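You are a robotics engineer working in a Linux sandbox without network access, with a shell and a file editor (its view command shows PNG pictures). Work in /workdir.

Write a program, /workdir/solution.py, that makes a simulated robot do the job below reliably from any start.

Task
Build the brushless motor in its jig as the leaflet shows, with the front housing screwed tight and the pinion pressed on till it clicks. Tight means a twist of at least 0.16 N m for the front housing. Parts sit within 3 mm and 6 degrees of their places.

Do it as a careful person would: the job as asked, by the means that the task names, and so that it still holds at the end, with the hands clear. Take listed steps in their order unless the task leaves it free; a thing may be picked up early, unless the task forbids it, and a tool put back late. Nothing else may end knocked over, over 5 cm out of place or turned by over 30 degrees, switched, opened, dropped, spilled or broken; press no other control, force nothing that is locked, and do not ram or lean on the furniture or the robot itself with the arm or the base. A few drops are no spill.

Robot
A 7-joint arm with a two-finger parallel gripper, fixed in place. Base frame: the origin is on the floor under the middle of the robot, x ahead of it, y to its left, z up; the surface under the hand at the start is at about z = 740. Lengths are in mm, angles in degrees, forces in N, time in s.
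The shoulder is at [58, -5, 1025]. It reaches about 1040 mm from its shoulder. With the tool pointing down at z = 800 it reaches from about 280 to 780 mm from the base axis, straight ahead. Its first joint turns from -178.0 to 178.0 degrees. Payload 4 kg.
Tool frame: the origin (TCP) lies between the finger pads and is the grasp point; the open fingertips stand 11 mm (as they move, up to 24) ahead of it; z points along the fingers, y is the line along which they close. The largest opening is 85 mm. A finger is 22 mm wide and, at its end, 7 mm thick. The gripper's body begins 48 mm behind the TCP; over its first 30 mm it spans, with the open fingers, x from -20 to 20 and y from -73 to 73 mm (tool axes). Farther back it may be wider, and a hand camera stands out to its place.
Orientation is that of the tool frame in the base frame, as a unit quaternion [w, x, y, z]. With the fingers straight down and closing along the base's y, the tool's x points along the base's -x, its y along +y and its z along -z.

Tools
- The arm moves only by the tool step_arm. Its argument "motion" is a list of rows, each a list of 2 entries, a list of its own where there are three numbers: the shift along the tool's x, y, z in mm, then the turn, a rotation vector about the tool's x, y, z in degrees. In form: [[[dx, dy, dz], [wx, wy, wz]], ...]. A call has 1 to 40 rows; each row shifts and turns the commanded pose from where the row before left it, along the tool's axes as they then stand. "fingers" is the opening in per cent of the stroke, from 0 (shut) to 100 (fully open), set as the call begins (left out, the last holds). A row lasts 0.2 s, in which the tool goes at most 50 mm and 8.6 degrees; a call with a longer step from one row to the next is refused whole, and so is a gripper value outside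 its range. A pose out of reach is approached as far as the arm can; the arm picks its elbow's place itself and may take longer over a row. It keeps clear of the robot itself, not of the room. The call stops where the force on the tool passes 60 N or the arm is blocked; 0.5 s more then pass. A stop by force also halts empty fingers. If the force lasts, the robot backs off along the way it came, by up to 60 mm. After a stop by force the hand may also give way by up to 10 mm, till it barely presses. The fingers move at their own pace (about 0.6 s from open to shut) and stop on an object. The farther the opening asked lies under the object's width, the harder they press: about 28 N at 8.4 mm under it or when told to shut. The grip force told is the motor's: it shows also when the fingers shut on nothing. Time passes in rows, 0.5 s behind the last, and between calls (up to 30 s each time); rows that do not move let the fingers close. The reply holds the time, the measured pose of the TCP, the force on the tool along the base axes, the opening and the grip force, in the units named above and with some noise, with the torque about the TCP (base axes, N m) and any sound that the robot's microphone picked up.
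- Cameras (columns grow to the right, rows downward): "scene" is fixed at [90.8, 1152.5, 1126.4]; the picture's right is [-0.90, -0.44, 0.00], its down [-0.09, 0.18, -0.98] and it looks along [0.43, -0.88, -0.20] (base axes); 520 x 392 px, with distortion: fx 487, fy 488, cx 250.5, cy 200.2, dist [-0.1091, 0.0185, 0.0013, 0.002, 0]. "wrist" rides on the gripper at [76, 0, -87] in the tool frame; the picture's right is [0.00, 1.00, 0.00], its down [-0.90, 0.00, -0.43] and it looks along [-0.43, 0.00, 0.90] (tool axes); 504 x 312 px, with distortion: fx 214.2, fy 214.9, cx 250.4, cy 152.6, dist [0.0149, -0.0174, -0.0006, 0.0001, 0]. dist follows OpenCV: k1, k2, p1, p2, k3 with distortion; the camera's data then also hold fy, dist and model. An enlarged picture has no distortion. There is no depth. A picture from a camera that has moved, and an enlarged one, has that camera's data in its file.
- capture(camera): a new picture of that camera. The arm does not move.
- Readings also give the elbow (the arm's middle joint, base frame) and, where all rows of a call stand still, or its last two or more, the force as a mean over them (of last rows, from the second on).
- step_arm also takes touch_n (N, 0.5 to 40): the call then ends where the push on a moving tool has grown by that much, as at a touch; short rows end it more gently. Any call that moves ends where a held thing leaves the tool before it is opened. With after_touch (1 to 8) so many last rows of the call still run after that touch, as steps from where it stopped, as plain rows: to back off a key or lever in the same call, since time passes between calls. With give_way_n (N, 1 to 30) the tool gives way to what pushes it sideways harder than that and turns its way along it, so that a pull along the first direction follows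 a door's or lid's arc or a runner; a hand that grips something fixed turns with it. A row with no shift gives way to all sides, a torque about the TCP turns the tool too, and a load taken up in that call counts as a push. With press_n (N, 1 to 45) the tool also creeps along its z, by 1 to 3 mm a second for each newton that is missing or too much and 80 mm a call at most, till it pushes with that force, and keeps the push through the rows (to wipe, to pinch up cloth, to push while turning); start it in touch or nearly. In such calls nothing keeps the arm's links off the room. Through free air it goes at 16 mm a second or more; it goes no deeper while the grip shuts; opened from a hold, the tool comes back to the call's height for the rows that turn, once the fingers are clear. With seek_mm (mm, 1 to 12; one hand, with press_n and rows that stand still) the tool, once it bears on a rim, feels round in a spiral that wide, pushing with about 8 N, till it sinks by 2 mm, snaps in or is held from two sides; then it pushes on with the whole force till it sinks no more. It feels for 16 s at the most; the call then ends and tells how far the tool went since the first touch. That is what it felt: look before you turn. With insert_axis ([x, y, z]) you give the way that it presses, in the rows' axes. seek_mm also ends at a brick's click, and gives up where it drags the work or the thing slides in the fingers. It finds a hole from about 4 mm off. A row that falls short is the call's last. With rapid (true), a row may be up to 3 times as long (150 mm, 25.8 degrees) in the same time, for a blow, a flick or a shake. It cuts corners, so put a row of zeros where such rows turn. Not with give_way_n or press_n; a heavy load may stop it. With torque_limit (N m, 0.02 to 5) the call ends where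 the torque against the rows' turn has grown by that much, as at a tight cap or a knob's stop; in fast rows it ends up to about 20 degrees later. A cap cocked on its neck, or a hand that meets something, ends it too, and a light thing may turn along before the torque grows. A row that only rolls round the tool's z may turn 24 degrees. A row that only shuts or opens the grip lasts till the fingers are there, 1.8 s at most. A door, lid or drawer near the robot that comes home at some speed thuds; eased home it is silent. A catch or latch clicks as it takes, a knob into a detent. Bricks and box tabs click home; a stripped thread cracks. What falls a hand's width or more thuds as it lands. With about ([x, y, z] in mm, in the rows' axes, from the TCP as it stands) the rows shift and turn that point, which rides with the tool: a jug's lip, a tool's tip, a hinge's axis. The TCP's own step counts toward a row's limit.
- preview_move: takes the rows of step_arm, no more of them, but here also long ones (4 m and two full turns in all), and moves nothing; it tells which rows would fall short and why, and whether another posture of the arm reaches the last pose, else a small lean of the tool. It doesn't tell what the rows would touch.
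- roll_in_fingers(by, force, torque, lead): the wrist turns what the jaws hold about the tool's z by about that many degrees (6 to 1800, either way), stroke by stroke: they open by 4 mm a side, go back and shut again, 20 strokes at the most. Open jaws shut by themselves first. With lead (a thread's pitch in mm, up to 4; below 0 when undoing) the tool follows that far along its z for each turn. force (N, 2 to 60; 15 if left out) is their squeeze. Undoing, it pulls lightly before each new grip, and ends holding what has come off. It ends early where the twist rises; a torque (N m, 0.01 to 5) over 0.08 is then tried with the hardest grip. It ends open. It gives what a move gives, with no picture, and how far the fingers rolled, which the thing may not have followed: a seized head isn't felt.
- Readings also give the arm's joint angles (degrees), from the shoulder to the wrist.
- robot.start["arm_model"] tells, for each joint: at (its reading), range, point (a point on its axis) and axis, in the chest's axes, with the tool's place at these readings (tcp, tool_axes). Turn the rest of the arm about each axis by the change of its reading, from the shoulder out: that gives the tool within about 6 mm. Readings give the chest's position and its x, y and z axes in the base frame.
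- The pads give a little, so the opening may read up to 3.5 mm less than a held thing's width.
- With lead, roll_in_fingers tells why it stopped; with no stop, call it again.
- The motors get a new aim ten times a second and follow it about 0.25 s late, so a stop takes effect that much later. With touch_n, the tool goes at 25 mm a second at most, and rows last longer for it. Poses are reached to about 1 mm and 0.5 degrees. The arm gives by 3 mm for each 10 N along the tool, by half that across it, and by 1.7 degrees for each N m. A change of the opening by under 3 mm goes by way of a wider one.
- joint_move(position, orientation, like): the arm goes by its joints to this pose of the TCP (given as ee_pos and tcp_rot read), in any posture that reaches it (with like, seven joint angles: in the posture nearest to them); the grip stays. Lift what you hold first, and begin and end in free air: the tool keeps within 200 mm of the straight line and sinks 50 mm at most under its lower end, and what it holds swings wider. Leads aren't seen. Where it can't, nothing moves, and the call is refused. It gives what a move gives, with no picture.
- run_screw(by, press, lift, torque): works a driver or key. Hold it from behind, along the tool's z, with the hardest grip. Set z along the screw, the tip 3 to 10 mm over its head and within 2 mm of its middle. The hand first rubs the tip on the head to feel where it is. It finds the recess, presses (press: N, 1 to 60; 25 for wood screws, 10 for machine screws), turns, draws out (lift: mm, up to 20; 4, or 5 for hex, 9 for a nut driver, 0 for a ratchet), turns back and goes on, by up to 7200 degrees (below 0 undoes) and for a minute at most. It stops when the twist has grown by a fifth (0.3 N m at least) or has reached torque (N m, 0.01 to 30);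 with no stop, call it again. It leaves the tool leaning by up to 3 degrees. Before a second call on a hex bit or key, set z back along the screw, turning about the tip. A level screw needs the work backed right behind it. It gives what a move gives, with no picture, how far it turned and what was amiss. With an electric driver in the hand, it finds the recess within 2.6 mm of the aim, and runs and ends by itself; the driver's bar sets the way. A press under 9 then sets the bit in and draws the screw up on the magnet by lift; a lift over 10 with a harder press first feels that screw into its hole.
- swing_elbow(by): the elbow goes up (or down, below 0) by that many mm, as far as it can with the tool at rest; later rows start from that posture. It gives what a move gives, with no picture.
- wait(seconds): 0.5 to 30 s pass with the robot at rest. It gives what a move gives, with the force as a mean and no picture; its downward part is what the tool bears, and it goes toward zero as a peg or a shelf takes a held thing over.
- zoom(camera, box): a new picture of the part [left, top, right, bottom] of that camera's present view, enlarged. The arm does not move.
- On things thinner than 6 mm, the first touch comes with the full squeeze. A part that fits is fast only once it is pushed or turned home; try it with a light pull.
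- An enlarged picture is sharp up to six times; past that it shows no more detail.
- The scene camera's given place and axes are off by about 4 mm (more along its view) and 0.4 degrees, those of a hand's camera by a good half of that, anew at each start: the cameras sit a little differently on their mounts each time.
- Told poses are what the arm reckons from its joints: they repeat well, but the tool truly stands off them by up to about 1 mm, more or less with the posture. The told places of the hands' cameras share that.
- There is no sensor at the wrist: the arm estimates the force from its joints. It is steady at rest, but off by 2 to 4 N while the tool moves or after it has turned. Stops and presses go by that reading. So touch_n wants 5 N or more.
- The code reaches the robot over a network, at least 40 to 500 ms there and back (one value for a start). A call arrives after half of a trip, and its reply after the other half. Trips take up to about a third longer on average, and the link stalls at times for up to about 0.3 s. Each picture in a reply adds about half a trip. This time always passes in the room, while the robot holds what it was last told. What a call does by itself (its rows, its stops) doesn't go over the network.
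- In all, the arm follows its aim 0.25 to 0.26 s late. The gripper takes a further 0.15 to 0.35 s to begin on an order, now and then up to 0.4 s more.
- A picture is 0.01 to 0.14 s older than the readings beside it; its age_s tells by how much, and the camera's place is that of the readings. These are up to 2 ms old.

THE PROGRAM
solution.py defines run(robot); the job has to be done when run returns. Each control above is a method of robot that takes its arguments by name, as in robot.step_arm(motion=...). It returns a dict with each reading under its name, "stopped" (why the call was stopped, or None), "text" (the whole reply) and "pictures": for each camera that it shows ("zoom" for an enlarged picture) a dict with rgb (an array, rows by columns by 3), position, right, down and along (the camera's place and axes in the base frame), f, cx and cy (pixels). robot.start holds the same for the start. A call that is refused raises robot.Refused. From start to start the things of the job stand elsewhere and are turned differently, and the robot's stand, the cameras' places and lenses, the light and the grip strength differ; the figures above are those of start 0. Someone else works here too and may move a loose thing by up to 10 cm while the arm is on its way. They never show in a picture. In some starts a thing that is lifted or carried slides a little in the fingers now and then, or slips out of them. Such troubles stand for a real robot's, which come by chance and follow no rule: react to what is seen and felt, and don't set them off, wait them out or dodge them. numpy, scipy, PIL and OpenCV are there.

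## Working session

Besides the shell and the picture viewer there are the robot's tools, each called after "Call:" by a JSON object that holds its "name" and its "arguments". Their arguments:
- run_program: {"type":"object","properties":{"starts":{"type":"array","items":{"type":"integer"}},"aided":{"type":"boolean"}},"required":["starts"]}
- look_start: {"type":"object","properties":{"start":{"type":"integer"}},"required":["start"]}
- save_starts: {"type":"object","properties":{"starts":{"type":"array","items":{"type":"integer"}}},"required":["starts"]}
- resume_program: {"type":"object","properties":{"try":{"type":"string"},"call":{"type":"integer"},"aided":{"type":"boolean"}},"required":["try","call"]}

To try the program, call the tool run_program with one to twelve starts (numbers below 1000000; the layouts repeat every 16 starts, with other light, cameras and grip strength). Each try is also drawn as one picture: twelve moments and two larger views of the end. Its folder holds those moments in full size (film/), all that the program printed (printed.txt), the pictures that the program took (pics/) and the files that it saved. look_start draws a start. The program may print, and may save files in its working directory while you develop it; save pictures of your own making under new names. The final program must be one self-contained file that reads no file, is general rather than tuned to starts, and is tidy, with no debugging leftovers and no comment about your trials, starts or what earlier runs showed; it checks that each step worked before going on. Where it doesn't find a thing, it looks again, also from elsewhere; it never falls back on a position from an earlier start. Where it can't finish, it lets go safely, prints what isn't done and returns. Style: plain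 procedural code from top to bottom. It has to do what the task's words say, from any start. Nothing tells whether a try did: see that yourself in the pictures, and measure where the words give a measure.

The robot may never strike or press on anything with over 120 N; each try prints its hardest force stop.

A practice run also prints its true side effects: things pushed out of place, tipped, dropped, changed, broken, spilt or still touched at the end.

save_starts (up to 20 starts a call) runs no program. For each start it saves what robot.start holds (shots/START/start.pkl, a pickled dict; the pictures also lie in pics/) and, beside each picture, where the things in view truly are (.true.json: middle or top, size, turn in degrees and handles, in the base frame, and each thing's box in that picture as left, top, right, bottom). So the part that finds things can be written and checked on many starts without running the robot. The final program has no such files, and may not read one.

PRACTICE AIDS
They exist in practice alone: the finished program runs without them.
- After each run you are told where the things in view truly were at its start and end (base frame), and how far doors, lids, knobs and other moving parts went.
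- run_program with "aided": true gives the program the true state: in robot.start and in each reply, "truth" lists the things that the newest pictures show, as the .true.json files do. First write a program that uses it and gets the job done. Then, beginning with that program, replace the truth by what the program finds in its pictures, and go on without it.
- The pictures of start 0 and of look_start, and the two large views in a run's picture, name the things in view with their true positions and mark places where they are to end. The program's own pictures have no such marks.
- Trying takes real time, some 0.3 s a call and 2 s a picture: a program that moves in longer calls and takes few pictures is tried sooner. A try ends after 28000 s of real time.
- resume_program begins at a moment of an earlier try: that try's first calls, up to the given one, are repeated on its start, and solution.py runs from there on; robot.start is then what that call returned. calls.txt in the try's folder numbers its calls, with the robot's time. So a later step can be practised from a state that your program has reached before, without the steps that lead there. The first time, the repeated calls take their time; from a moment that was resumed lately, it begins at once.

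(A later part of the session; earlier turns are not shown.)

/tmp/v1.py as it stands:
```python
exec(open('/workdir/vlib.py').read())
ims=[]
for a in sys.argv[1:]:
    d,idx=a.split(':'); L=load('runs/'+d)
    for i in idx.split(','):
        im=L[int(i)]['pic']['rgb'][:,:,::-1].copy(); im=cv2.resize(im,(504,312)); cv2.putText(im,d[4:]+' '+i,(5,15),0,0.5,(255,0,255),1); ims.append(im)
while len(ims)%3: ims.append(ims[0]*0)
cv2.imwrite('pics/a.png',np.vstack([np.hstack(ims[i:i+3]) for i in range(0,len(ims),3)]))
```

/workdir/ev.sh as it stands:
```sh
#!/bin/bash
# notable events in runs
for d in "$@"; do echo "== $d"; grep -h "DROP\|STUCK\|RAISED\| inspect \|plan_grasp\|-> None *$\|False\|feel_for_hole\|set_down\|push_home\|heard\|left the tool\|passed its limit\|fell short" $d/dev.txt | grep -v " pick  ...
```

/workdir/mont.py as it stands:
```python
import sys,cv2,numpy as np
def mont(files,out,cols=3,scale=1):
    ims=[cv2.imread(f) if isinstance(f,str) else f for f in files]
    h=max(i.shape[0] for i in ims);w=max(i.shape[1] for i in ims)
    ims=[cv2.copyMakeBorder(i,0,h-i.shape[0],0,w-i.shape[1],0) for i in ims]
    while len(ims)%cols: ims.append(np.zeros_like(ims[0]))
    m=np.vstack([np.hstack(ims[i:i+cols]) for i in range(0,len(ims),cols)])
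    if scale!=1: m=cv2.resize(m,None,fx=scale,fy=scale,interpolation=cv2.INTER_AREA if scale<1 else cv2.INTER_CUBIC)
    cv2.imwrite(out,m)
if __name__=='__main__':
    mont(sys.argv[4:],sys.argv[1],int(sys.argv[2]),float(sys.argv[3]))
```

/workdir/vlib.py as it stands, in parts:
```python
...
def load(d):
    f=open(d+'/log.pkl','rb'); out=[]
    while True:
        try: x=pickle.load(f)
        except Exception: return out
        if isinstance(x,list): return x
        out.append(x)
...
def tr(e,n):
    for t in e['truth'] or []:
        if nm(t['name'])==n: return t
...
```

```bash
cd /workdir; W=200 ./ev.sh runs/019_start214 | head -50; echo; grep -n "stopped on its way" runs/019_start214/dev.txt | head -2; grep -n "stopped on its way" runs/019_start215/dev.txt | head -2
```

```text
== runs/019_start214
  87.7 insp <sensor disc [695.6, 253.6, 752.8] tilt 18.4 b1 s 0.65 err[0.6, -0.4, -0.2] t19 y177>
  87.7    plan <grip w 16 slant 13 roll 30 open 32 cost 16>  
 111.6 DROP sensor disc t 0.30 height 38
 129.6 insp <sensor disc [670.4, 217.2, 748.3] tilt 0.0 b112 s 0.64 err[0.4, 0.2, 0.3] t0 y180>
 194.8 insp <stator [512.6, 302.9, 769.2] tilt 0.0 b104 s 0.68 err[0.6, -0.1, -0.8] t0 y57>
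 225.5 DROP stator t 0.45 height 48
 240.7 insp None
 343.4 insp <stator [503.3, 205.7, 757.1] tilt 90.0 b19 s 0.70 err[0.3, -0.3, -0.9] t90 y109>
 343.4    plan <grip w 35 slant 15 roll -4 open 61 cost 159>  
 395.0 set_down  -> None  
 404.2 insp <stator [482.0, 180.2, 761.5] tilt 0.0 b141 s 0.62 err[0.0, 0.2, -0.5] t180 y80>
 459.6 insp <rotor [702.9, -20.0, 776.4] tilt 0.0 b145 s 0.67 err[-0.1, -0.0, -0.6] t0 y101>
 485.9 DROP rotor t 0.45 height 64
 499.5 insp None
 523.1 insp <rotor [660.8, 32.4, 776.5] tilt 0.0 b-169 s 0.62 err[-0.2, -0.6, -0.5] t0 y114>
 579.7 insp <cooling fan [533.3, -123.5, 761.3] tilt 0.0 b50 s 0.82 err[0.3, -0.5, 0.3] t0 y-82>
 608.1    #317 step_arm {'fingers': 44.82352941176471} [592.3, 110.2, 896.4] F [0.8, 0.2, -1.8] Mz -0.07 w 38.7 0.1 q [19, 63, 1, 38, 14, 108, -95] heard: thud
 609.6 DROP cooling fan t 0.87 height 128
 627.8 look_at_build cooling fan -> None  
 652.8 insp <cooling fan [590.6, 120.0, 784.2] tilt 169.1 b155 s 0.40 err[21.6, 52.0, 22.2] t0 y-51>
 652.8    plan <grip w 30 slant 52 roll 32 open 56 cost 223>  
 694.1    #354 step_arm {'touch_n': 8} [571.4, 138.8, 824.9] F [-1.0, 6.0, 4.2] Mz -0.34 w 0.0 32.0 q [44, 49, 3, 107, 76, 51, 35] stopped in row 12: the held thing left the tool; the commanded pose i
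 699.5 pick RAISED Again('the cooling fan slipped out of the fingers')
 820.0 find_jig RAISED Again('the hand was stopped on its way')
 820.0 check_jig RAISED Again('the hand was stopped on its way')
 935.6 find_jig RAISED Again('the hand was stopped on its way')
 935.6 check_jig RAISED Again('the hand was stopped on its way')
1051.1 find_jig RAISED Again('the hand was stopped on its way')
1051.1 check_jig RAISED Again('the hand was stopped on its way')
1167.9 find_jig RAISED Again('the hand was stopped on its way')
1167.9 check_jig RAISED Again('the hand was stopped on its way')
1282.8 find_jig RAISED Again('the hand was stopped on its way')
1282.8 check_jig RAISED Again('the hand was stopped on its way')
1399.0 find_jig RAISED Again('the hand was stopped on its way')
1399.0 check_jig RAISED Again('the hand was stopped on its way')
1517.2 find_jig RAISED Again('the hand was stopped on its way')
1517.2 check_jig RAISED Again('the hand was stopped on its way')
1633.7 find_jig RAISED Again('the hand was stopped on its way')
1633.7 check_jig RAISED Again('the hand was stopped on its way')
1749.5 find_jig RAISED Again('the hand was stopped on its way')
1749.5 check_jig RAISED Again('the hand was stopped on its way')
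1868.1 find_jig RAISED Again('the hand was stopped on its way')
1868.1 check_jig RAISED Again('the hand was stopped on its way')
1983.1 find_jig RAISED Again('the hand was stopped on its way')
1983.1 check_jig RAISED Again('the hand was stopped on its way')
2100.4 find_jig RAISED Again('the hand was stopped on its way')
2100.4 check_jig RAISED Again('the hand was stopped on its way')
2214.0 find_jig RAISED Again('the hand was stopped on its way')
2214.0 check_jig RAISED Again('the hand was stopped on its way')

257: 820.0 find_jig RAISED Again('the hand was stopped on its way')
258: 820.0 check_jig RAISED Again('the hand was stopped on its way')
276: 979.8 find_jig RAISED Again('the hand was stopped on its way')
277: 979.8 check_jig RAISED Again('the hand was stopped on its way')
```

```bash
cd /workdir && n=$(grep -n "stopped on its way" runs/019_start215/dev.txt | head -1 | cut -d: -f1); sed -n "$((n-25)),$((n+25))p" runs/019_start215/dev.txt | cut -c1-330
```

```text
 816.4    #385 step_arm {'fingers': 71.76470588235294} [639.5, -73.2, 870.1] F [-0.2, -0.6, -0.5] Mz 0.07 w 61.2 0.0 q [-7, 46, 1, 70, -1, 64, -90]
 824.6    #387 zoom 83
 824.6 find_again <front housing [635.6, -86.0, 776.1] tilt 0.0 b172 s 0.64 err[0.6, 0.0, 0.1] t0 y-177> -> <front housing [635.5, -85.8, 776.1] tilt 0.0 b170 s 0.69 err[0.5, 0.2, 0.1] t0 y-177>  
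 832.1    #393 step_arm {'touch_n': 7} [636.0, -86.7, 801.8] F [1.5, -0.3, -0.6] Mz 0.09 w 60.8 0.1 q [-8, 50, 2, 75, -1, 55, -89]
 835.6    #394 zoom 84
 835.6 find_again <front housing [635.5, -85.8, 776.1] tilt 0.0 b170 s 0.69 err[0.5, 0.2, 0.1] t0 y-177> -> <front housing [635.1, -85.9, 776.1] tilt 0.1 b147 s 0.70 err[0.1, 0.1, 0.1] t0 y-177>  
 842.1    #400 step_arm {'fingers': 0.0} [635.6, -85.6, 802.1] F [1.9, -1.5, 0.9] Mz 0.12 w 43.9 27.1 q [-8, 51, 2, 74, -2, 55, -89]
 844.0    #401 step_arm {'touch_n': 8} [635.9, -85.7, 824.2] F [0.4, 0.2, -1.5] Mz -0.2 w 43.9 26.8 q [-8, 49, 1, 73, -1, 58, -89]
 846.2 pick  -> None  held <front housing [0.4, 0.0, 26.0] tilt 180.0 b-180 s 0.00> world <front housing [635.8, -86.1, 798.2] tilt 0.2 b1 s 0.00 err[0.8, -0.1, 0.2] t0 y-177>
 853.7    #407 step_arm {'fingers': 61.05882352941177} [595.8, 70.6, 917.2] F [0.9, 0.6, -2.1] Mz 0.18 w 52.4 0.1 q [8, 37, 1, 78, -1, 65, -89]
 855.8 DROP front housing t 1.00 height 123
 857.8    #409 step_arm {'fingers': 0.0} [595.7, 71.0, 967.9] F [0.1, 0.6, -2.1] Mz -0.14 w 0.0 20.2 q [8, 35, 2, 72, -1, 73, -89]
 859.7    #410 step_arm {'fingers': 61.05882352941177} [595.7, 70.9, 968.0] F [0.4, 0.7, -2.1] Mz -0.15 w 52.0 0.0 q [8, 35, 2, 72, -1, 73, -89]
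 861.8 insert RAISED Again('the front housing slipped out of the fingers')
 864.7    #413 zoom 85
 868.0    #415 zoom 86
 872.7    #418 zoom 87
 880.2    #422 zoom 88
 889.0    #427 zoom 89
 899.9    #433 zoom 90
 913.2    #440 zoom 91
 929.0    #448 zoom 92
 948.0    #457 zoom 93
 968.4    #466 zoom 94
 978.4    #471 step_arm {} [147.4, 46.2, 1040.0] F [-1.3, 1.0, -2.1] Mz -0.1 w 52.0 0.1 q [59, -33, 12, 128, 7, 84, -131] out of reach, approached as far as the arm can: row 2 (row 2: the arm would meet the robot's body; short by 21.0 mm and 3.0 degrees)
 979.8 find_jig RAISED Again('the hand was stopped on its way')
 979.8 check_jig RAISED Again('the hand was stopped on its way')
 988.4    #476 zoom 95
 991.7    #478 zoom 96
 995.8    #481 zoom 97
1002.6    #485 zoom 98
1011.2    #490 zoom 99
1022.4    #496 zoom 100
1035.4    #503 zoom 101
1051.0    #511 zoom 102
1069.5    #520 zoom 103
1088.8    #529 zoom 104
1098.2    #534 step_arm {} [147.6, 45.6, 1040.0] F [-1.1, 0.8, -0.4] Mz -0.2 w 52.0 0.1 q [60, -33, 12, 128, 7, 84, -132] out of reach, approached as far as the arm can: row 2 (row 2: the arm would meet the robot's body; short by 21.0 mm and 3.0 degrees)
1099.5 find_jig RAISED Again('the hand was stopped on its way')
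1099.5 check_jig RAISED Again('the hand was stopped on its way')
1108.2    #539 zoom 105
1111.5    #541 zoom 106
1116.3    #544 zoom 107
1123.1    #548 zoom 108
1131.7    #553 zoom 109
1142.9    #559 zoom 110
1156.2    #566 zoom 111
1172.1    #574 zoom 112
1191.4    #583 zoom 113
1211.9    #592 zoom 114
1222.0    #597 step_arm {} [146.6, 45.8, 1040.1] F [-2.0, 2.4, -1.8] Mz 0.02 w 52.0 0.1 q [59, -33, 12, 128, 6, 84, -131] out of reach, approached as far as the arm can: row 2 (row 2: the arm would meet the robot's body; short by 21.0 mm and 3.0 degrees)
```

```bash
cd /workdir && cat > /tmp/s1.py <<'EOF'
import re,glob,sys,numpy as np
rows=[]
for d in sorted(sum([glob.glob(a) for a in sys.argv[1:]],[])):
    for l in open(d+'/dev.txt'):
        m=re.match(r'\s*([\d.]+) (inspect|look_at_build) ([a-z ]+) -> <.*tilt ([\d.]+) .*s ([\d.]+) err\[(.*?)\] t(\d+)',l)
        if m:
            e=np.linalg.norm(eval(m[6])); tl=float(m[4]); tt=float(m[7]); dt=abs(tl-tt)
            if m[3] in('stator','heat sink'): dt=min(dt,abs(180-tl-tt))
            rows.append((float(m[5]),d[5:],m[1],m[2],m[3],round(e,1),tl,tt,(e>3 and not(m[3]=='front housing' and m[2]=='look_at_build')) or dt>8))
print(len(rows))
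good=[r for r in rows if not r[-1] and r[0]>0]
print('good',np.percentile([r[0] for r in good],[0,1,3,10,50]))
for r in sorted(good)[:22]: print(' ',r)
print('bad')
for r in sorted(r for r in rows if r[-1] and 'start205' not in r[1]): print(' ',r)
EOF
python /tmp/s1.py 'runs/018*' 'runs/019*' | cut -c1-150
```

```text
487
good [0.38   0.43   0.5098 0.58   0.73  ]
  (0.38, '019_start218', '554.8', 'inspect', 'rotor', np.float64(1.8), 90.0, 90.0, False)
  (0.38, '019_start218', '858.2', 'inspect', 'rotor', np.float64(1.8), 90.0, 90.0, False)
  (0.39, '019_start218', '657.2', 'inspect', 'rotor', np.float64(1.7), 90.0, 90.0, False)
  (0.39, '019_start218', '758.0', 'inspect', 'rotor', np.float64(1.6), 90.0, 90.0, False)
  (0.43, '019_start213', '318.1', 'inspect', 'rotor', np.float64(0.8), 0.0, 0.0, False)
  (0.43, '019_start216', '979.1', 'inspect', 'cooling fan', np.float64(2.5), 93.3, 90.0, False)
  (0.43, '019_start218', '1873.8', 'inspect', 'pinion', np.float64(1.8), 90.0, 90.0, False)
  (0.45, '019_start221', '1355.0', 'inspect', 'pinion', np.float64(0.5), 90.0, 90.0, False)
  (0.47, '019_start218', '1928.2', 'inspect', 'pinion', np.float64(0.9), 90.0, 90.0, False)
  (0.49, '019_start220', '1052.2', 'inspect', 'rotor', np.float64(1.1), 90.0, 90.0, False)
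  (0.5, '019_start216', '700.1', 'inspect', 'rotor', np.float64(1.9), 90.0, 90.0, False)
  (0.5, '019_start219', '1561.2', 'inspect', 'pinion', np.float64(1.6), 90.0, 90.0, False)
  (0.5, '019_start220', '1018.3', 'inspect', 'rotor', np.float64(1.1), 90.0, 90.0, False)
  (0.5, '019_start220', '745.1', 'inspect', 'rotor', np.float64(1.3), 90.0, 90.0, False)
  (0.51, '019_start215', '334.7', 'inspect', 'stator', np.float64(1.8), 0.0, 0.0, False)
  (0.51, '019_start218', '434.2', 'inspect', 'rotor', np.float64(1.3), 90.0, 90.0, False)
  (0.51, '019_start219', '1495.5', 'inspect', 'pinion', np.float64(0.9), 90.0, 90.0, False)
  (0.51, '019_start220', '1122.0', 'inspect', 'rotor', np.float64(1.1), 90.0, 90.0, False)
  (0.51, '019_start220', '1194.3', 'inspect', 'rotor', np.float64(1.3), 90.0, 90.0, False)
  (0.51, '019_start220', '717.8', 'inspect', 'rotor', np.float64(1.1), 90.0, 90.0, False)
  (0.51, '019_start220', '803.6', 'inspect', 'rotor', np.float64(1.2), 90.0, 90.0, False)
  (0.51, '019_start220', '984.7', 'inspect', 'rotor', np.float64(1.1), 90.0, 90.0, False)
bad
  (0.39, '019_start216', '553.6', 'inspect', 'rotor', np.float64(79.4), 163.8, 75.0, True)
  (0.4, '019_start214', '652.8', 'inspect', 'cooling fan', np.float64(60.5), 169.1, 0.0, True)
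  (0.4, '019_start216', '497.3', 'inspect', 'rotor', np.float64(78.3), 161.1, 75.0, True)
  (0.42, '019_start216', '445.5', 'inspect', 'rotor', np.float64(82.8), 167.4, 75.0, True)
  (0.44, '019_start217', '551.3', 'inspect', 'rotor', np.float64(33.9), 131.9, 48.0, True)
  (0.6, '019_start219', '1026.8', 'inspect', 'front housing', np.float64(1.2), 138.8, 41.0, True)
```

```bash
cd /workdir && W=190 ./ev.sh runs/019_start216 runs/019_start217 runs/019_start218 | grep -v "insp .* tilt 0.0 .*t0 " | cut -c1-190
```

```text
== runs/019_start216
 113.7 DROP sensor disc t 0.63 height 59
 125.9 look_at_build sensor disc -> None  
 129.4 insp None
 226.9 DROP stator t 0.79 height 62
 240.9 look_at_build stator -> None  
 244.7 insp None
 283.1 insp <stator [533.8, 139.4, 761.5] tilt 0.0 b163 s 0.65 err[-1.2, 0.4, -0.5] t180 y58>
 308.4    #164 joint_move  [549.0, 144.2, 867.0] F [-0.7, -0.7, -0.2] Mz 0.12 w 0.0 18.9 q [17, 37, 1, 88, -1, 54, -90] stopped: the held thing left the tool; the commanded pose is now the m
 311.4 aim_over_jig RAISED Again('the stator slipped out of the fingers')
 318.8 insp <stator [534.5, 139.4, 761.5] tilt 0.0 b159 s 0.64 err[-0.5, 0.4, -0.5] t180 y64>
 366.8    plan <grip w 5 slant 10 roll -34 open 21 cost 8>  
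 397.8 DROP rotor t 0.94 height 120
 409.9 look_at_build rotor -> None  
 445.5 insp <rotor [643.2, 122.5, 809.8] tilt 167.4 b150 s 0.42 err[-62.8, 11.5, 52.8] t75 y122>
 445.5    plan <grip w 19 slant 20 roll 90 open 45 cost 295>
 484.6 pick RAISED Again('the rotor is no longer where it was')
 493.8 look_at_build rotor -> None  
 497.3 insp <rotor [646.9, 117.4, 807.9] tilt 161.1 b-64 s 0.40 err[-59.1, 6.4, 50.9] t75 y122>
 497.3    plan <grip w 19 slant 19 roll 120 open 45 cost 292>
 542.0 pick RAISED Again("the fingers didn't close on the rotor")
 550.1 look_at_build rotor -> None  
 553.6 insp <rotor [646.0, 117.9, 808.5] tilt 163.8 b-69 s 0.39 err[-60.0, 6.9, 51.5] t75 y121>
 553.6    plan <grip w 19 slant 25 roll 108 open 45 cost 293>  
 577.4 pick RAISED Again('the rotor is no longer where it was')
 586.5 look_at_build rotor -> None  
 613.3 insp None
 640.3 insp <rotor [704.9, 112.3, 757.3] tilt 73.8 b152 s 0.64 err[-1.1, 1.3, 0.3] t75 y121>
 640.3    plan <grip w 19 slant 0 roll -7 open 35 cost 273>  
 681.8 set_down  -> None  
 700.1 insp <rotor [529.2, 123.7, 749.8] tilt 90.0 b100 s 0.50 err[-0.8, 1.7, -0.2] t90 y11>
 700.1    plan <grip w 5 slant 28 roll -136 open 21 cost 42>  
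 745.3 lower_to 43 -> False  
 762.5 feel_for_hole  -> None  
 809.6    #437 step_arm {'fingers': 44.235294117647065} [635.8, 67.0, 877.1] F [-1.0, -0.7, -1.5] Mz 0.2 w 37.6 0.1 q [18, 36, -4, 100, 53, 36, -95] heard: thud
 810.8 DROP cooling fan t 0.72 height 109
 824.9 insp None
 850.7 insp <cooling fan [606.0, -43.9, 751.4] tilt 180.0 b80 s 0.76 err[-1.0, 1.1, -0.6] t180 y-130>
 850.7    plan <grip w 30 slant 46 roll -34 open 46 cost 248>  
 863.8 pick RAISED Again('the cooling fan is no longer where it was')
 878.2 insp <cooling fan [605.9, -44.1, 751.3] tilt 180.0 b104 s 0.75 err[-1.1, 0.9, -0.7] t180 y-130>
 878.2    plan <grip w 30 slant 46 roll -140 open 46 cost 273>
 902.8 pick RAISED Again("the fingers didn't close on the cooling fan")
 916.4 insp <cooling fan [605.5, -44.5, 751.1] tilt 180.0 b67 s 0.78 err[-0.5, 0.5, -0.9] t180 y-132>
 916.4    plan <grip w 30 slant 20 roll -93 open 46 cost 280>
 956.9 set_down  -> None  
 979.1 insp <cooling fan [539.5, 33.4, 754.7] tilt 93.3 b-82 s 0.43 err[-0.5, 2.4, 0.7] t90 y6>
 979.1    plan <grip w 30 slant 39 roll -37 open 46 cost 63>  
1021.3 set_down  -> None  
1102.4 DROP front housing t 0.30 height 71
1347.8 DROP heat sink t 0.99 height 134
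1362.7 look_at_build heat sink -> None  
1367.1 insp None
1407.3 insp <heat sink [527.8, 143.4, 752.9] tilt 0.0 b-102 s 0.81 err[-1.2, 0.4, -0.1] t180 y-123>
1503.3 DROP pinion t 1.00 height 123
1524.5 push_home <pinion [644.5, 121.5, 853.1] tilt 0.5 b-118 s 0.82 err[-1.5, 1.5, 1.1] t1 y-46> -> None  
== runs/019_start217
 117.0 DROP sensor disc t 0.72 height 70
 130.0 look_at_build sensor disc -> None  
 133.4 insp <sensor disc [633.7, 93.8, 774.3] tilt 35.1 b-39 s 0.55 err[0.7, 0.8, 0.3] t36 y-116>
 133.4    plan <grip w 16 slant 31 roll -5 open 32 cost 19>  
 177.8 aim_over_jig RAISED Again('the sensor disc slipped out of the fingers')
 185.1 insp None
 289.9 DROP stator t 0.59 height 55
 304.8 look_at_build stator -> None  
 308.9 insp None
 360.3 insp <stator [473.7, 170.0, 757.1] tilt 90.0 b11 s 0.66 err[0.7, -0.0, -0.9] t90 y101>
 360.3    plan <grip w 35 slant 36 roll -6 open 51 cost 67>  
 407.6 set_down  -> None  
 415.5 insp <stator [484.7, 173.8, 761.5] tilt 0.0 b152 s 0.56 err[1.7, 0.8, -0.5] t180 y24>
 506.6 DROP rotor t 1.00 height 88
 517.8 look_at_build rotor -> None  
 551.3 insp <rotor [594.5, 127.3, 817.6] tilt 131.9 b108 s 0.44 err[-7.5, 23.3, -23.4] t48 y-26>
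 551.3    plan <grip w 19 slant 27 roll 63 open 45 cost 276>  
 559.1 pick RAISED Again('the rotor is no longer where it was')
 568.1 look_at_build rotor -> None  
 571.5 insp None
 646.8 look_at_build rotor -> None  
 650.4 insp None
 701.4 insp None
 710.3 look_at_build rotor -> None  
 737.2 insp <rotor [602.6, 103.7, 840.7] tilt 47.5 b-70 s 0.68 err[0.6, -0.3, -0.3] t48 y-26>
 737.2    plan <grip w 5 slant 38 roll -51 open 21 cost 19>  
 811.9 DROP cooling fan t 0.52 height 95
 824.7 insp <cooling fan [570.8, 2.9, 752.3] tilt 33.3 b91 s 0.76 err[0.8, -0.1, 1.3] t33 y-70>
 824.7    plan <grip w 30 slant 18 roll -119 open 46 cost 29>
 850.0 pick RAISED Again('the cooling fan is no longer where it was')
 861.8 insp None
 948.2 DROP front housing t 0.37 height 78
 960.7 insp None
1008.3 insp <front housing [626.4, 33.4, 773.5] tilt 58.0 b89 s 0.78 err[1.4, 0.4, -0.5] t58 y-73>
1008.3    plan <grip w 45 slant 0 roll 86 open 61 cost 55>
1057.2 set_down  -> None  
1267.7    plan <grip w 58 slant 10 roll 34 open 74 cost 10>
1303.0 DROP heat sink t 1.00 height 124
1345.0 DROP pinion t 0.29 height 69
1359.8 insp None
1396.4 insp <pinion [646.6, -52.4, 757.7] tilt 90.0 b-12 s 0.56 err[0.6, -0.4, -0.3] t90 y78>
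1396.4    plan <grip w 20 slant 15 roll -5 open 36 cost 89>  
1442.4 set_down  -> None  
1471.5    #805 step_arm {} [489.4, 57.0, 897.5] F [-0.9, 0.5, 0.3] Mz -0.03 w 0.0 22.2 q [9, 26, 2, 102, -1, 51, -88] stopped in row 5: the held thing left the tool; the commanded pose is no
1475.4 aim_over_jig RAISED Again('the pinion slipped out of the fingers')
1483.3 insp None
1502.2 insp <pinion [454.5, 22.0, 748.1] tilt 180.0 b137 s 0.66 err[1.5, -0.0, 0.1] t180 y-61>
1502.2    plan <grip w 20 slant 38 roll -27 open 36 cost 257>  
1526.8 pick RAISED Again("the fingers didn't close on the pinion")
1540.0 insp <pinion [454.9, 26.0, 748.3] tilt 175.0 b179 s 0.59 err[0.9, -0.0, 0.3] t180 y-65>
1540.0    plan <grip w 20 slant 36 roll 31 open 36 cost 257>  
1575.1 pick RAISED Again("the fingers didn't close on the pinion")
1588.4 insp <pinion [467.3, 6.0, 747.5] tilt 180.0 b-20 s 0.65 err[1.3, -0.0, -0.5] t180 y-158>
1588.4    plan <grip w 20 slant 38 roll 28 open 36 cost 257>  
1653.6 set_down  -> None  
1679.1 insp <pinion [457.3, 30.5, 749.5] tilt 90.0 b92 s 0.55 err[1.3, 0.5, -0.5] t90 y-177>
1679.1    plan <grip w 20 slant 36 roll 29 open 36 cost 62>  
1724.5 set_down  -> None  
1779.8 push_home <pinion [596.2, 120.8, 853.2] tilt 0.4 b171 s 0.82 err[1.2, 0.8, 1.2] t0 y162> -> None  
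== runs/019_start218
  88.9 insp <sensor disc [703.6, 350.6, 752.3] tilt 17.7 b10 s 0.61 err[-0.4, 0.6, -0.7] t18 y-13>
  88.9    plan <grip w 16 slant 12 roll -23 open 32 cost 52>  
 134.1 set_down  -> None  
 164.0 DROP sensor disc t 0.39 height 43
 177.6 insp None
 278.2 DROP stator t 0.46 height 43
 293.0 insp None
 376.6 DROP rotor t 0.31 height 50
 434.2 insp <rotor [684.6, 31.1, 750.1] tilt 90.0 b117 s 0.51 err[0.6, 1.1, 0.1] t90 y28>
 434.2    plan <grip w 19 slant 0 roll 116 open 45 cost 286>
 475.5 set_down  -> None  
 501.1 insp <rotor [541.0, 87.4, 749.6] tilt 90.0 b96 s 0.57 err[-0.0, 1.4, -0.4] t90 y6>
 501.1    plan <grip w 19 slant 0 roll -92 open 35 cost 236>  
 530.5 set_down  -> None  
 554.8 insp <rotor [540.3, 87.6, 749.5] tilt 90.0 b98 s 0.38 err[-0.7, 1.6, -0.5] t90 y7>
 554.8    plan <grip w 19 slant 0 roll 89 open 35 cost 236>  
 588.9 set_down  -> None  
 609.1 insp <rotor [541.5, 87.8, 749.7] tilt 90.0 b96 s 0.56 err[0.5, 0.8, -0.3] t90 y6>
 609.1    plan <grip w 19 slant 0 roll -92 open 35 cost 236>  
 638.0 set_down  -> None  
 657.2 insp <rotor [540.4, 88.4, 749.2] tilt 90.0 b97 s 0.39 err[-0.6, 1.4, -0.8] t90 y6>
 657.2    plan <grip w 19 slant 0 roll 89 open 35 cost 236>  
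 689.5 set_down  -> None  
 707.3 insp <rotor [541.4, 89.1, 749.6] tilt 90.0 b96 s 0.57 err[0.4, 1.1, -0.4] t90 y6>
 707.3    plan <grip w 19 slant 0 roll -93 open 35 cost 236>  
 738.8 set_down  -> None  
 758.0 insp <rotor [539.9, 87.9, 749.2] tilt 90.0 b98 s 0.39 err[-1.1, 0.9, -0.8] t90 y6>
 758.0    plan <grip w 19 slant 0 roll 89 open 35 cost 236>  
 788.5 set_down  -> None  
 806.3 insp <rotor [540.7, 89.1, 749.2] tilt 90.0 b96 s 0.58 err[-0.3, 1.1, -0.8] t90 y6>
 806.3    plan <grip w 19 slant 0 roll -92 open 35 cost 236>  
 839.8 set_down  -> None  
 858.2 insp <rotor [539.8, 87.2, 749.4] tilt 90.0 b98 s 0.38 err[-1.2, 1.2, -0.6] t90 y6>
 858.2    plan <grip w 19 slant 0 roll 89 open 35 cost 236>  
 876.6    #499 step_arm {'touch_n': 8} [543.1, 69.1, 787.2] F [1.3, 0.3, -1.4] Mz -0.11 w 0.0 22.5 q [6, 42, -3, 97, 2, 40, 87] stopped in row 6: the held thing left the tool; the commanded 
 880.5 pick RAISED Again('the rotor slipped out of the fingers')
 904.5 insp <rotor [544.8, 85.9, 749.6] tilt 90.0 b98 s 0.53 err[-0.2, 0.9, -0.4] t90 y8>
 904.5    plan <grip w 19 slant 0 roll 60 open 35 cost 259>  
 922.1 pick RAISED Again('the rotor slipped out of the fingers')
 957.1 insp <rotor [542.2, 76.8, 749.9] tilt 90.0 b79 s 0.55 err[0.2, 0.8, -0.1] t90 y-11>
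 957.1    plan <grip w 19 slant 28 roll -50 open 35 cost 248>  
 986.7 set_down  -> None  
1008.1 insp <rotor [516.6, 86.8, 749.7] tilt 90.0 b97 s 0.57 err[0.6, 0.8, -0.3] t90 y7>
1008.1    plan <grip w 5 slant 28 roll -138 open 21 cost 63>  
1054.4 lower_to 69 -> False  
1065.3 feel_for_hole  -> None  
1110.2 DROP cooling fan t 0.64 height 105
1122.1 insp None
1139.3    plan <grip w 30 slant 5 roll 0 open 38 cost 25>
1205.0 insp <front housing [632.6, 51.9, 762.4] tilt 90.0 b86 s 0.63 err[0.6, 0.9, -0.6] t90 y176>
1205.0    plan <grip w 45 slant 15 roll -118 open 61 cost 102>  
1249.0 set_down  -> None  
1279.1 DROP front housing t 0.72 height 125
1290.8 look_at_build front housing -> None  
1295.3 insp None
1336.8 insp <front housing [477.8, 193.1, 763.4] tilt 90.0 b-145 s 0.76 err[-0.2, 1.1, 0.4] t90 y125>
1336.8    plan <grip w 45 slant 15 roll 7 open 61 cost 242>  
1378.4 set_down  -> None  
1392.8 insp <front housing [500.2, 114.6, 762.7] tilt 90.0 b-72 s 0.60 err[0.2, 1.6, 0.7] t90 y-162>
1392.8    plan <grip w 45 slant 36 roll -36 open 53 cost 112>  
1438.7 set_down  -> None  
1672.9 DROP heat sink t 0.58 height 112
1686.2 insp None
1712.8    plan <grip w 58 slant 5 roll 144 open 74 cost 13>
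1810.6    #988 joint_move  [619.2, -30.2, 912.7] F [1.1, -1.7, 0.4] Mz -0.21 w 0.0 24.7 q [-4, 40, -2, 73, 1, 67, 90] heard: thud stopped: the held thing left the tool; the commanded pose is
1824.2 insp None
1873.8 insp <pinion [564.5, 22.7, 749.5] tilt 90.0 b-75 s 0.43 err[0.5, 1.7, -0.5] t90 y15>
1873.8    plan <grip w 20 slant 15 roll -56 open 28 cost 172>  
1907.1 set_down  -> None  
1928.2 insp <pinion [520.7, 43.7, 749.5] tilt 90.0 b-83 s 0.47 err[-0.3, 0.7, -0.5] t90 y7>
1928.2    plan <grip w 20 slant 36 roll -37 open 36 cost 62>  
1956.8    #1061 joint_move  [530.2, 37.7, 813.6] F [0.4, -0.7, 1.5] Mz 0.21 w 0.0 25.9 q [-16, 68, -3, 59, -28, 98, 148] stopped: the held thing left the tool; the commanded pose is now the 
1964.4 set_down RAISED Again('the pinion slipped out of the fingers')
```

View /workdir/runs/019_start216/film.png

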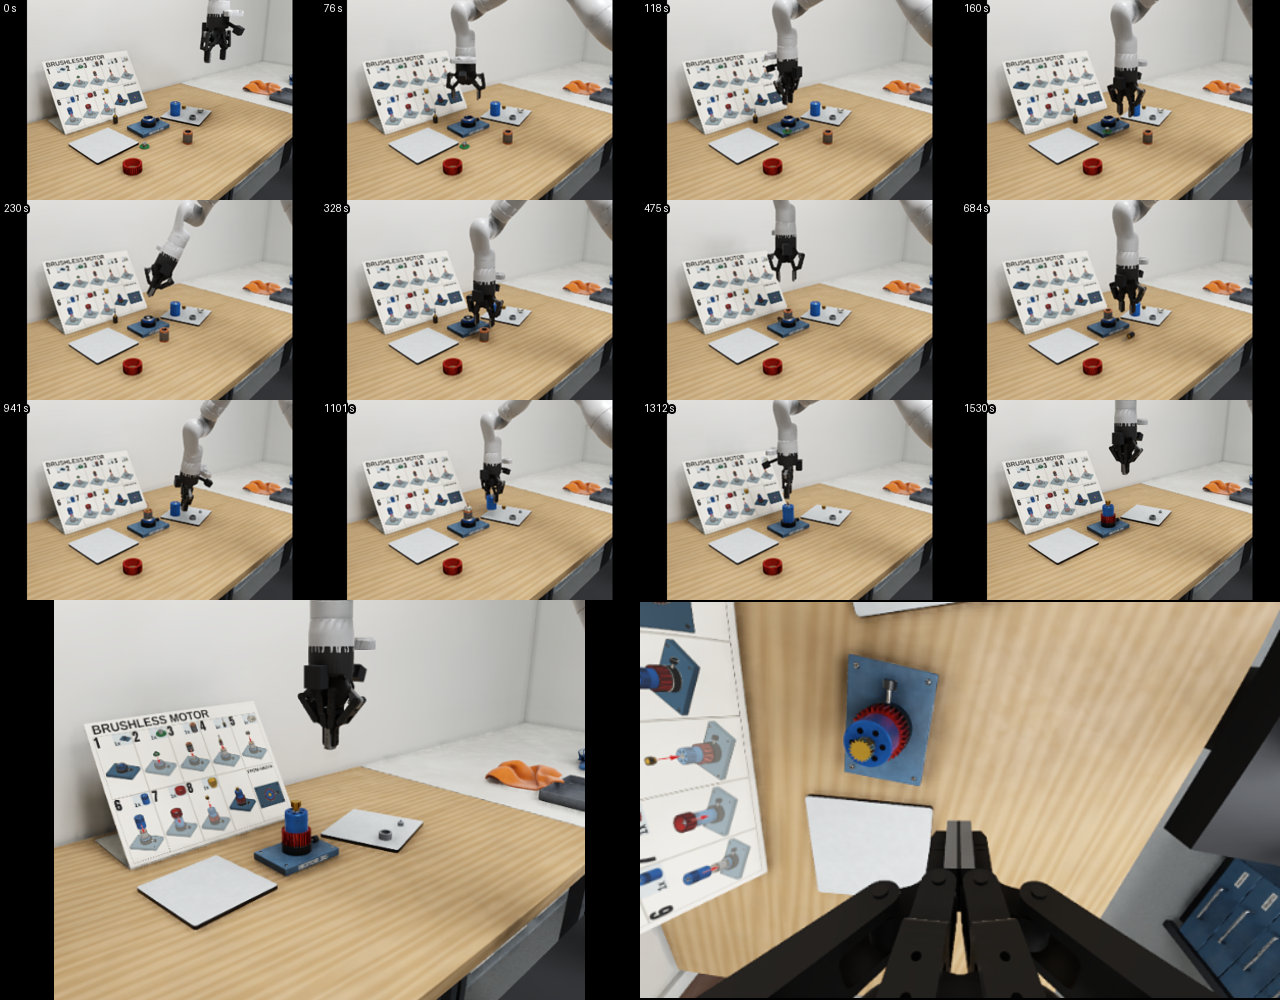

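```bash
cd /workdir && cat > /tmp/j1.py <<'EOF'
exec(open('/workdir/vlib.py').read())
for d in sys.argv[1:]:
    L=load(d); last=None
    for i,e in enumerate(L):
        t=tr(e,'jig')
        if t:
            k=(np.array(t['centre']),t['yaw'],t.get('tilt',0))
            if last is not None and (np.linalg.norm(k[0]-last[0])>1.1 or abs(k[1]-last[1])>1 or abs(k[2]-last[2])>0.5): print(d,'zoom',i,'call',e['n'],last,'->',k)
            last=k
EOF
OMP_NUM_THREADS=1 python /tmp/j1.py runs/019_start2{12,13,16,17,18,19,20,21} runs/018*; tail -12 runs/019_start216/dev.txt | cut -c1-250; awk '$1>1956' runs/019_start218/dev.txt | cut -c1-200 | tail -32
```

```text
runs/019_start218 zoom 115 call 525 (array([595., 170., 765.]), -90.0, 0) -> (array([601., 169., 765.]), -85.0, 0)
1510.5 check_jig  -> None  
1512.8    #841 zoom 178
1514.8    #843 zoom 179
1514.8 look_at_build pinion -> <pinion [644.5, 121.5, 853.1] tilt 0.5 b-118 s 0.82 err[-0.5, 0.5, 0.1] t0 y-46>  
1514.8 inspect_on_jig pinion -> <pinion [644.5, 121.5, 853.1] tilt 0.5 b-118 s 0.82 err[-0.5, 0.5, 0.1] t0 y-46>  
1514.8    #844 step_arm {'fingers': 0.0} [642.2, 131.1, 920.3] F [0.0, -1.3, 0.0] Mz -0.01 w 0.0 20.9 q [12, 45, 0, 62, 0, 73, -91]
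1520.1    #848 step_arm {'press_n': 15} [644.5, 121.7, 883.3] F [-5.1, -3.8, 15.1] Mz -0.12 w 0.0 16.0 q [12, 47, 0, 66, 0, 67, -90] heard: snap
1524.5 push_home <pinion [644.5, 121.5, 853.1] tilt 0.5 b-118 s 0.82 err[-1.5, 1.5, 1.1] t1 y-46> -> None  
1525.7    #851 zoom 180
1527.7    #853 zoom 181
1527.7 look_at_build pinion -> <pinion [644.3, 121.3, 851.8] tilt 0.7 b-116 s 0.84 err[-1.7, 1.3, -0.2] t1 y-46>  
1530.4 mount [ 1.62  0.09 -4.69  0.03 -0.02 -0.  ]
1956.8    #1061 joint_move {'position': [530.3738764822556, 37.88679936580572, 814.3037990982043]} [530.2, 37.7, 813.6] F [0.4, -0.7, 1.5] Mz 0.21 w 0.0 25.9 q [-16, 68, -3, 59, -28, 98, 148] stopped:
1962.8    #1062 step_arm {'fingers': 31.882352941176475} [530.2, 37.7, 813.6] F [0.7, -0.5, 1.2] Mz 0.17 w 26.6 0.0 q [-16, 68, -3, 59, -28, 98, 148]
1964.4 set_down RAISED Again('the pinion slipped out of the fingers')
1973.0    #1067 zoom 224
1973.0 check_jig  -> None  
1976.5    #1070 zoom 225
1978.3    #1072 zoom 226
1978.3 inspect pinion -> <pinion [520.2, 49.1, 747.5] tilt 0.0 b-175 s 0.81 err[0.2, 1.1, -0.5] t0 y-75> (3.8s) 
1978.3 plan_grasp <pinion [520.2, 49.1, 747.5] tilt 0.0 b-175 s 0.81 err[0.2, 1.1, -0.5] t0 y-75> -> <grip w 20 slant 0 roll 90 open 36 cost 2> (1.9s) 
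1978.3    #1073 step_arm {'fingers': 42.35294117647059} [436.3, 32.2, 869.8] F [-1.0, 0.7, 1.9] Mz 0.13 w 36.0 0.0 q [5, 23, 0, 114, 0, 42, 92]
1986.8    #1075 zoom 227
1986.8 find_again <pinion [520.2, 49.1, 747.5] tilt 0.0 b-175 s 0.81 err[0.2, 1.1, -0.5] t0 y-75> -> <pinion [520.3, 48.6, 747.5] tilt 0.0 b110 s 0.68 err[0.3, 0.6, -0.5] t0 y-75>  
1991.2    #1081 step_arm {'touch_n': 7} [519.5, 48.3, 766.2] F [-1.2, 0.3, -0.7] Mz -0.03 w 36.0 0.1 q [5, 43, -1, 103, 2, 35, 89]
1993.8    #1082 zoom 228
1993.8 find_again <pinion [520.3, 48.6, 747.5] tilt 0.0 b110 s 0.68 err[0.3, 0.6, -0.5] t0 y-75> -> <pinion [520.7, 48.8, 747.5] tilt 0.0 b109 s 0.76 err[0.7, 0.8, -0.5] t0 y-75>  
1998.2    #1088 step_arm {'fingers': 0.0} [521.0, 48.4, 766.1] F [-0.9, -1.3, -0.3] Mz 0.0 w 19.4 31.7 q [5, 43, -1, 103, 2, 35, 89]
1999.8    #1089 step_arm {'touch_n': 8} [520.6, 48.0, 788.6] F [0.6, 0.4, -1.9] Mz -0.05 w 19.4 31.5 q [5, 40, -2, 102, 2, 38, 88]
2001.6 pick  -> None  held <pinion [0.4, 0.0, 18.6] tilt 180.0 b0 s 0.00> world <pinion [520.5, 48.4, 770.0] tilt 0.2 b9 s 0.00 err[-0.5, 0.4, -1.0] t0 y-74>
2004.9    #1092 zoom 229
2004.9 see_hold <> -> True  held <pinion [0.2, 0.3, 18.4] tilt 179.9 b6 s 0.00> world <pinion [615.0, 128.1, 879.2] tilt 0.2 b164 s 0.00 err[0.0, 0.1, -0.8] t0 y-62>
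2004.9 find_again <front housing [600.6, 170.7, 812.5] tilt 0.2 b94 s 0.72 err[-0.4, 1.7, 0.5] t0 y-166> -> <front housing [600.9, 170.2, 812.5] tilt 0.2 b94 s 0.66 err[-0.1, 1.2, 0.5] t0 y-166>  
2004.9 aim_over_jig  -> [601.0, 170.4, 740.0]  
2010.8    #1098 step_arm {'touch_n': 7} [601.3, 170.1, 876.5] F [1.1, 0.7, -0.3] Mz -0.1 w 19.4 31.9 q [17, 43, 0, 74, 0, 63, 90]
2012.8 lower_to 110.50 -> True  
2012.8    #1099 step_arm {'touch_n': 7} [601.2, 170.1, 871.0] F [-0.6, -2.0, 2.1] Mz 0.13 w 19.4 31.7 q [17, 44, 0, 75, 0, 62, 90]
2014.2 lower_to 103 -> True  
2014.2    #1100 step_arm {'fingers': 36.94117647058823} [601.3, 170.0, 869.9] F [-1.3, 0.3, 0.3] Mz 0.21 w 31.7 0.0 q [17, 44, 0, 74, 0, 62, 90] heard: snap
2017.2 insert  -> True  
2018.3    #1103 zoom 230
2020.3    #1105 zoom 231
2020.3 look_at_build pinion -> <pinion [601.1, 170.6, 852.0] tilt 0.2 b93 s 0.83 err[0.1, 1.6, 0.0] t0 y-62>  
2022.9 mount [ 0.57 -3.33 -0.09  0.    0.01  0.01]
```

```bash
cd /workdir && awk '$1>855 && $1<960' runs/019_start218/dev.txt | cut -c1-250; grep -n "zoom" runs/019_start220/dev.txt | awk '$2>500 && $2<750' | tr '\n' ' '; W=190 ./ev.sh runs/019_start220 | sed -n 8,22p
```

```text
 858.2    #484 zoom 105
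 858.2 inspect rotor -> <rotor [539.8, 87.2, 749.4] tilt 90.0 b98 s 0.38 err[-1.2, 1.2, -0.6] t90 y6> (7.5s) 
 858.2 plan_grasp <rotor [539.8, 87.2, 749.4] tilt 90.0 b98 s 0.38 err[-1.2, 1.2, -0.6] t90 y6> -> <grip w 19 slant 0 roll 89 open 35 cost 236>  
 858.2    #485 step_arm {'fingers': 41.64705882352941} [547.8, -30.5, 870.5] F [0.3, 0.6, -0.9] Mz 0.05 w 35.6 0.1 q [-4, 35, 0, 93, 0, 52, 12]
 865.4    #487 zoom 106
 865.4 find_again <rotor [539.8, 87.2, 749.4] tilt 90.0 b98 s 0.38 err[-1.2, 1.2, -0.6] t90 y6> -> <rotor [540.0, 87.1, 749.4] tilt 90.0 b98 s 0.41 err[-1.0, 1.1, -0.6] t90 y6>  
 869.6    #493 step_arm {'touch_n': 7} [541.7, 70.9, 764.7] F [-0.8, 0.4, -1.2] Mz 0.08 w 35.6 0.0 q [7, 45, -2, 98, 2, 37, 87]
 872.4    #494 zoom 107
 872.4 find_again <rotor [540.0, 87.1, 749.4] tilt 90.0 b98 s 0.41 err[-1.0, 1.1, -0.6] t90 y6> -> <rotor [540.5, 86.1, 749.4] tilt 90.0 b97 s 0.45 err[-0.5, 0.1, -0.6] t90 y6>  
 875.0    #498 step_arm {'fingers': 0.0} [543.0, 69.9, 765.5] F [-0.2, -0.6, 0.4] Mz 0.06 w 19.4 31.9 q [6, 45, -2, 98, 2, 38, 88]
 876.6    #499 step_arm {'touch_n': 8} [543.1, 69.1, 787.2] F [1.3, 0.3, -1.4] Mz -0.11 w 0.0 22.5 q [6, 42, -3, 97, 2, 40, 87] stopped in row 6: the held thing left the tool; the commanded pose is now the measured one
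 878.9    #500 step_arm {'fingers': 32.23529411764706} [543.1, 69.1, 787.2] F [1.5, 0.4, -0.9] Mz -0.13 w 26.6 0.2 q [6, 42, -3, 97, 2, 40, 87]
 880.5 pick RAISED Again('the rotor slipped out of the fingers')
 885.8    #503 zoom 108
 885.8 check_jig  -> None  
 887.8    #505 zoom 109
 889.5    #507 zoom 110
 901.4    #509 zoom 111
 904.5    #512 zoom 112
 904.5 inspect rotor -> <rotor [544.8, 85.9, 749.6] tilt 90.0 b98 s 0.53 err[-0.2, 0.9, -0.4] t90 y8> (7.4s) 
 904.5 plan_grasp <rotor [544.8, 85.9, 749.6] tilt 90.0 b98 s 0.53 err[-0.2, 0.9, -0.4] t90 y8> -> <grip w 19 slant 0 roll 60 open 35 cost 259>  
 904.5    #513 step_arm {'fingers': 41.64705882352941} [522.8, 185.7, 870.3] F [-0.9, 1.6, -1.6] Mz -0.09 w 36.0 0.0 q [22, 36, 0, 91, 0, 54, -14]
 911.9    #515 zoom 113
 911.9 find_again <rotor [544.8, 85.9, 749.6] tilt 90.0 b98 s 0.53 err[-0.2, 0.9, -0.4] t90 y8> -> <rotor [544.7, 85.5, 749.6] tilt 90.0 b98 s 0.47 err[-0.3, 0.5, -0.4] t90 y8>  
 913.0    #517 step_arm {'touch_n': 7} [546.8, 69.0, 765.1] F [-0.3, -0.1, 2.3] Mz 0.03 w 36.0 0.1 q [7, 45, -1, 97, 1, 38, 59]
 915.8    #518 zoom 114
 915.8 find_again <rotor [544.7, 85.5, 749.6] tilt 90.0 b98 s 0.47 err[-0.3, 0.5, -0.4] t90 y8> -> <rotor [544.6, 85.6, 749.6] tilt 89.9 b98 s 0.50 err[-0.4, 0.6, -0.4] t90 y8>  
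 916.8    #520 step_arm {'fingers': 0.0} [540.0, 70.9, 764.7] F [-8.3, 1.8, 1.7] Mz 0.39 w 21.2 31.6 q [7, 45, -1, 97, 1, 39, 60]
 918.4    #521 step_arm {'touch_n': 8} [547.0, 69.9, 783.5] F [-0.1, -0.5, 5.6] Mz 0.02 w 0.0 25.9 q [7, 43, -1, 96, 1, 40, 59] stopped in row 5: the force on the tool changed by as much as was asked; the commanded pose now lies on the row's line, as
 920.1    #522 step_arm {'fingers': 34.35294117647059} [546.9, 70.0, 783.4] F [-2.2, 1.1, 0.3] Mz 0.04 w 28.8 0.1 q [7, 43, -1, 96, 1, 41, 59]
 922.1 pick RAISED Again('the rotor slipped out of the fingers')
 927.7    #525 zoom 115
 927.7 check_jig  -> None  
 929.5    #527 zoom 116
 931.3    #529 zoom 117
 940.0    #531 zoom 118
 941.8    #533 zoom 119
 954.0    #535 zoom 120
 957.1    #538 zoom 121
 957.1 inspect rotor -> <rotor [542.2, 76.8, 749.9] tilt 90.0 b79 s 0.55 err[0.2, 0.8, -0.1] t90 y-11> (17.1s) 
 957.1 plan_grasp <rotor [542.2, 76.8, 749.9] tilt 90.0 b79 s 0.55 err[0.2, 0.8, -0.1] t90 y-11> -> <grip w 19 slant 28 roll -50 open 35 cost 248>  
 957.1    #539 step_arm {'fingers': 41.64705882352941} [555.1, 179.4, 870.7] F [-2.6, 0.4, 1.9] Mz 0.14 w 36.0 0.0 q [20, 39, 1, 85, -1, 57, -31]
161: 500.4    #232 zoom 58 164: 508.6    #238 zoom 59 174: 544.3    #257 zoom 60 175: 546.5    #259 zoom 61 179: 558.1    #262 zoom 62 182: 566.9    #269 zoom 63 187: 580.8    #280 zoom 64 197: 596.2    #291 zoom 65 198: 598.6    #293 zoom 66 200: 605.8    #297 zoom 67 201: 608.3    #299 zoom 68 205: 615.0    #302 zoom 69 208: 623.9    #309 zoom 70 218: 648.5    #327 zoom 71 220: 650.7    #329 zoom 72 221: 653.0    #331 zoom 73 223: 668.0    #334 zoom 74 225: 672.3    #337 zoom 75 226: 674.7    #339 zoom 76 227: 684.2    #341 zoom 77 228: 689.0    #344 zoom 78 231: 699.0    #348 zoom 79 233: 701.5    #350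 zoom 80 234: 703.8    #352 zoom 81 235: 713.1    #354 zoom 82 236: 717.8    #357 zoom 83 239: 726.5    #360 zoom 84 241: 728.8    #362 zoom 85 242: 731.1    #364 zoom 86 243: 740.5    #366 zoom 87 244: 745.1    #369 zoom 88  203.2    plan <grip w 16 slant 36 roll 15 open 32 cost 23>
 279.6 insp <stator [697.4, 143.2, 761.5] tilt 0.0 b88 s 0.63 err[0.4, 0.2, -0.5] t0 y179>
 314.7 DROP stator t 0.18 height 40
 330.0 insp None
 355.3 insp <stator [706.5, 159.7, 761.5] tilt 0.0 b122 s 0.63 err[0.5, 0.7, -0.5] t0 y166>
 387.9    #176 joint_move  [706.7, 160.3, 866.9] F [1.6, -2.0, 0.1] Mz -0.05 w 0.0 25.0 q [14, 58, 2, 44, -2, 78, -89] stopped: the held thing left the tool; the commanded pose is now the me
 390.6 aim_over_jig RAISED Again('the stator slipped out of the fingers')
 403.4 insp None
 428.9 insp <stator [681.0, 293.8, 756.9] tilt 90.0 b23 s 0.73 err[-0.0, -0.2, -0.1] t90 y113>
 428.9    plan <grip w 44 slant 0 roll -92 open 70 cost 249>  
 469.3 set_down  -> None  
 492.9 insp <stator [462.9, 274.3, 757.2] tilt 90.0 b-58 s 0.71 err[-0.1, 0.3, -0.8] t90 y-149>
 492.9    plan <grip w 35 slant 36 roll -40 open 51 cost 64>  
 538.2 set_down  -> None  
 546.5 insp <stator [489.3, 264.7, 761.5] tilt 0.0 b153 s 0.61 err[0.3, 0.7, -0.5] t180 y-103>
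```

```bash
cd /workdir && rm -f pics/a.png && OMP_NUM_THREADS=1 python /tmp/v1.py 019_start220:74,75,76,77,78,79 019_start218:102,103,104,105,113,114
```

```text
(no output)
```

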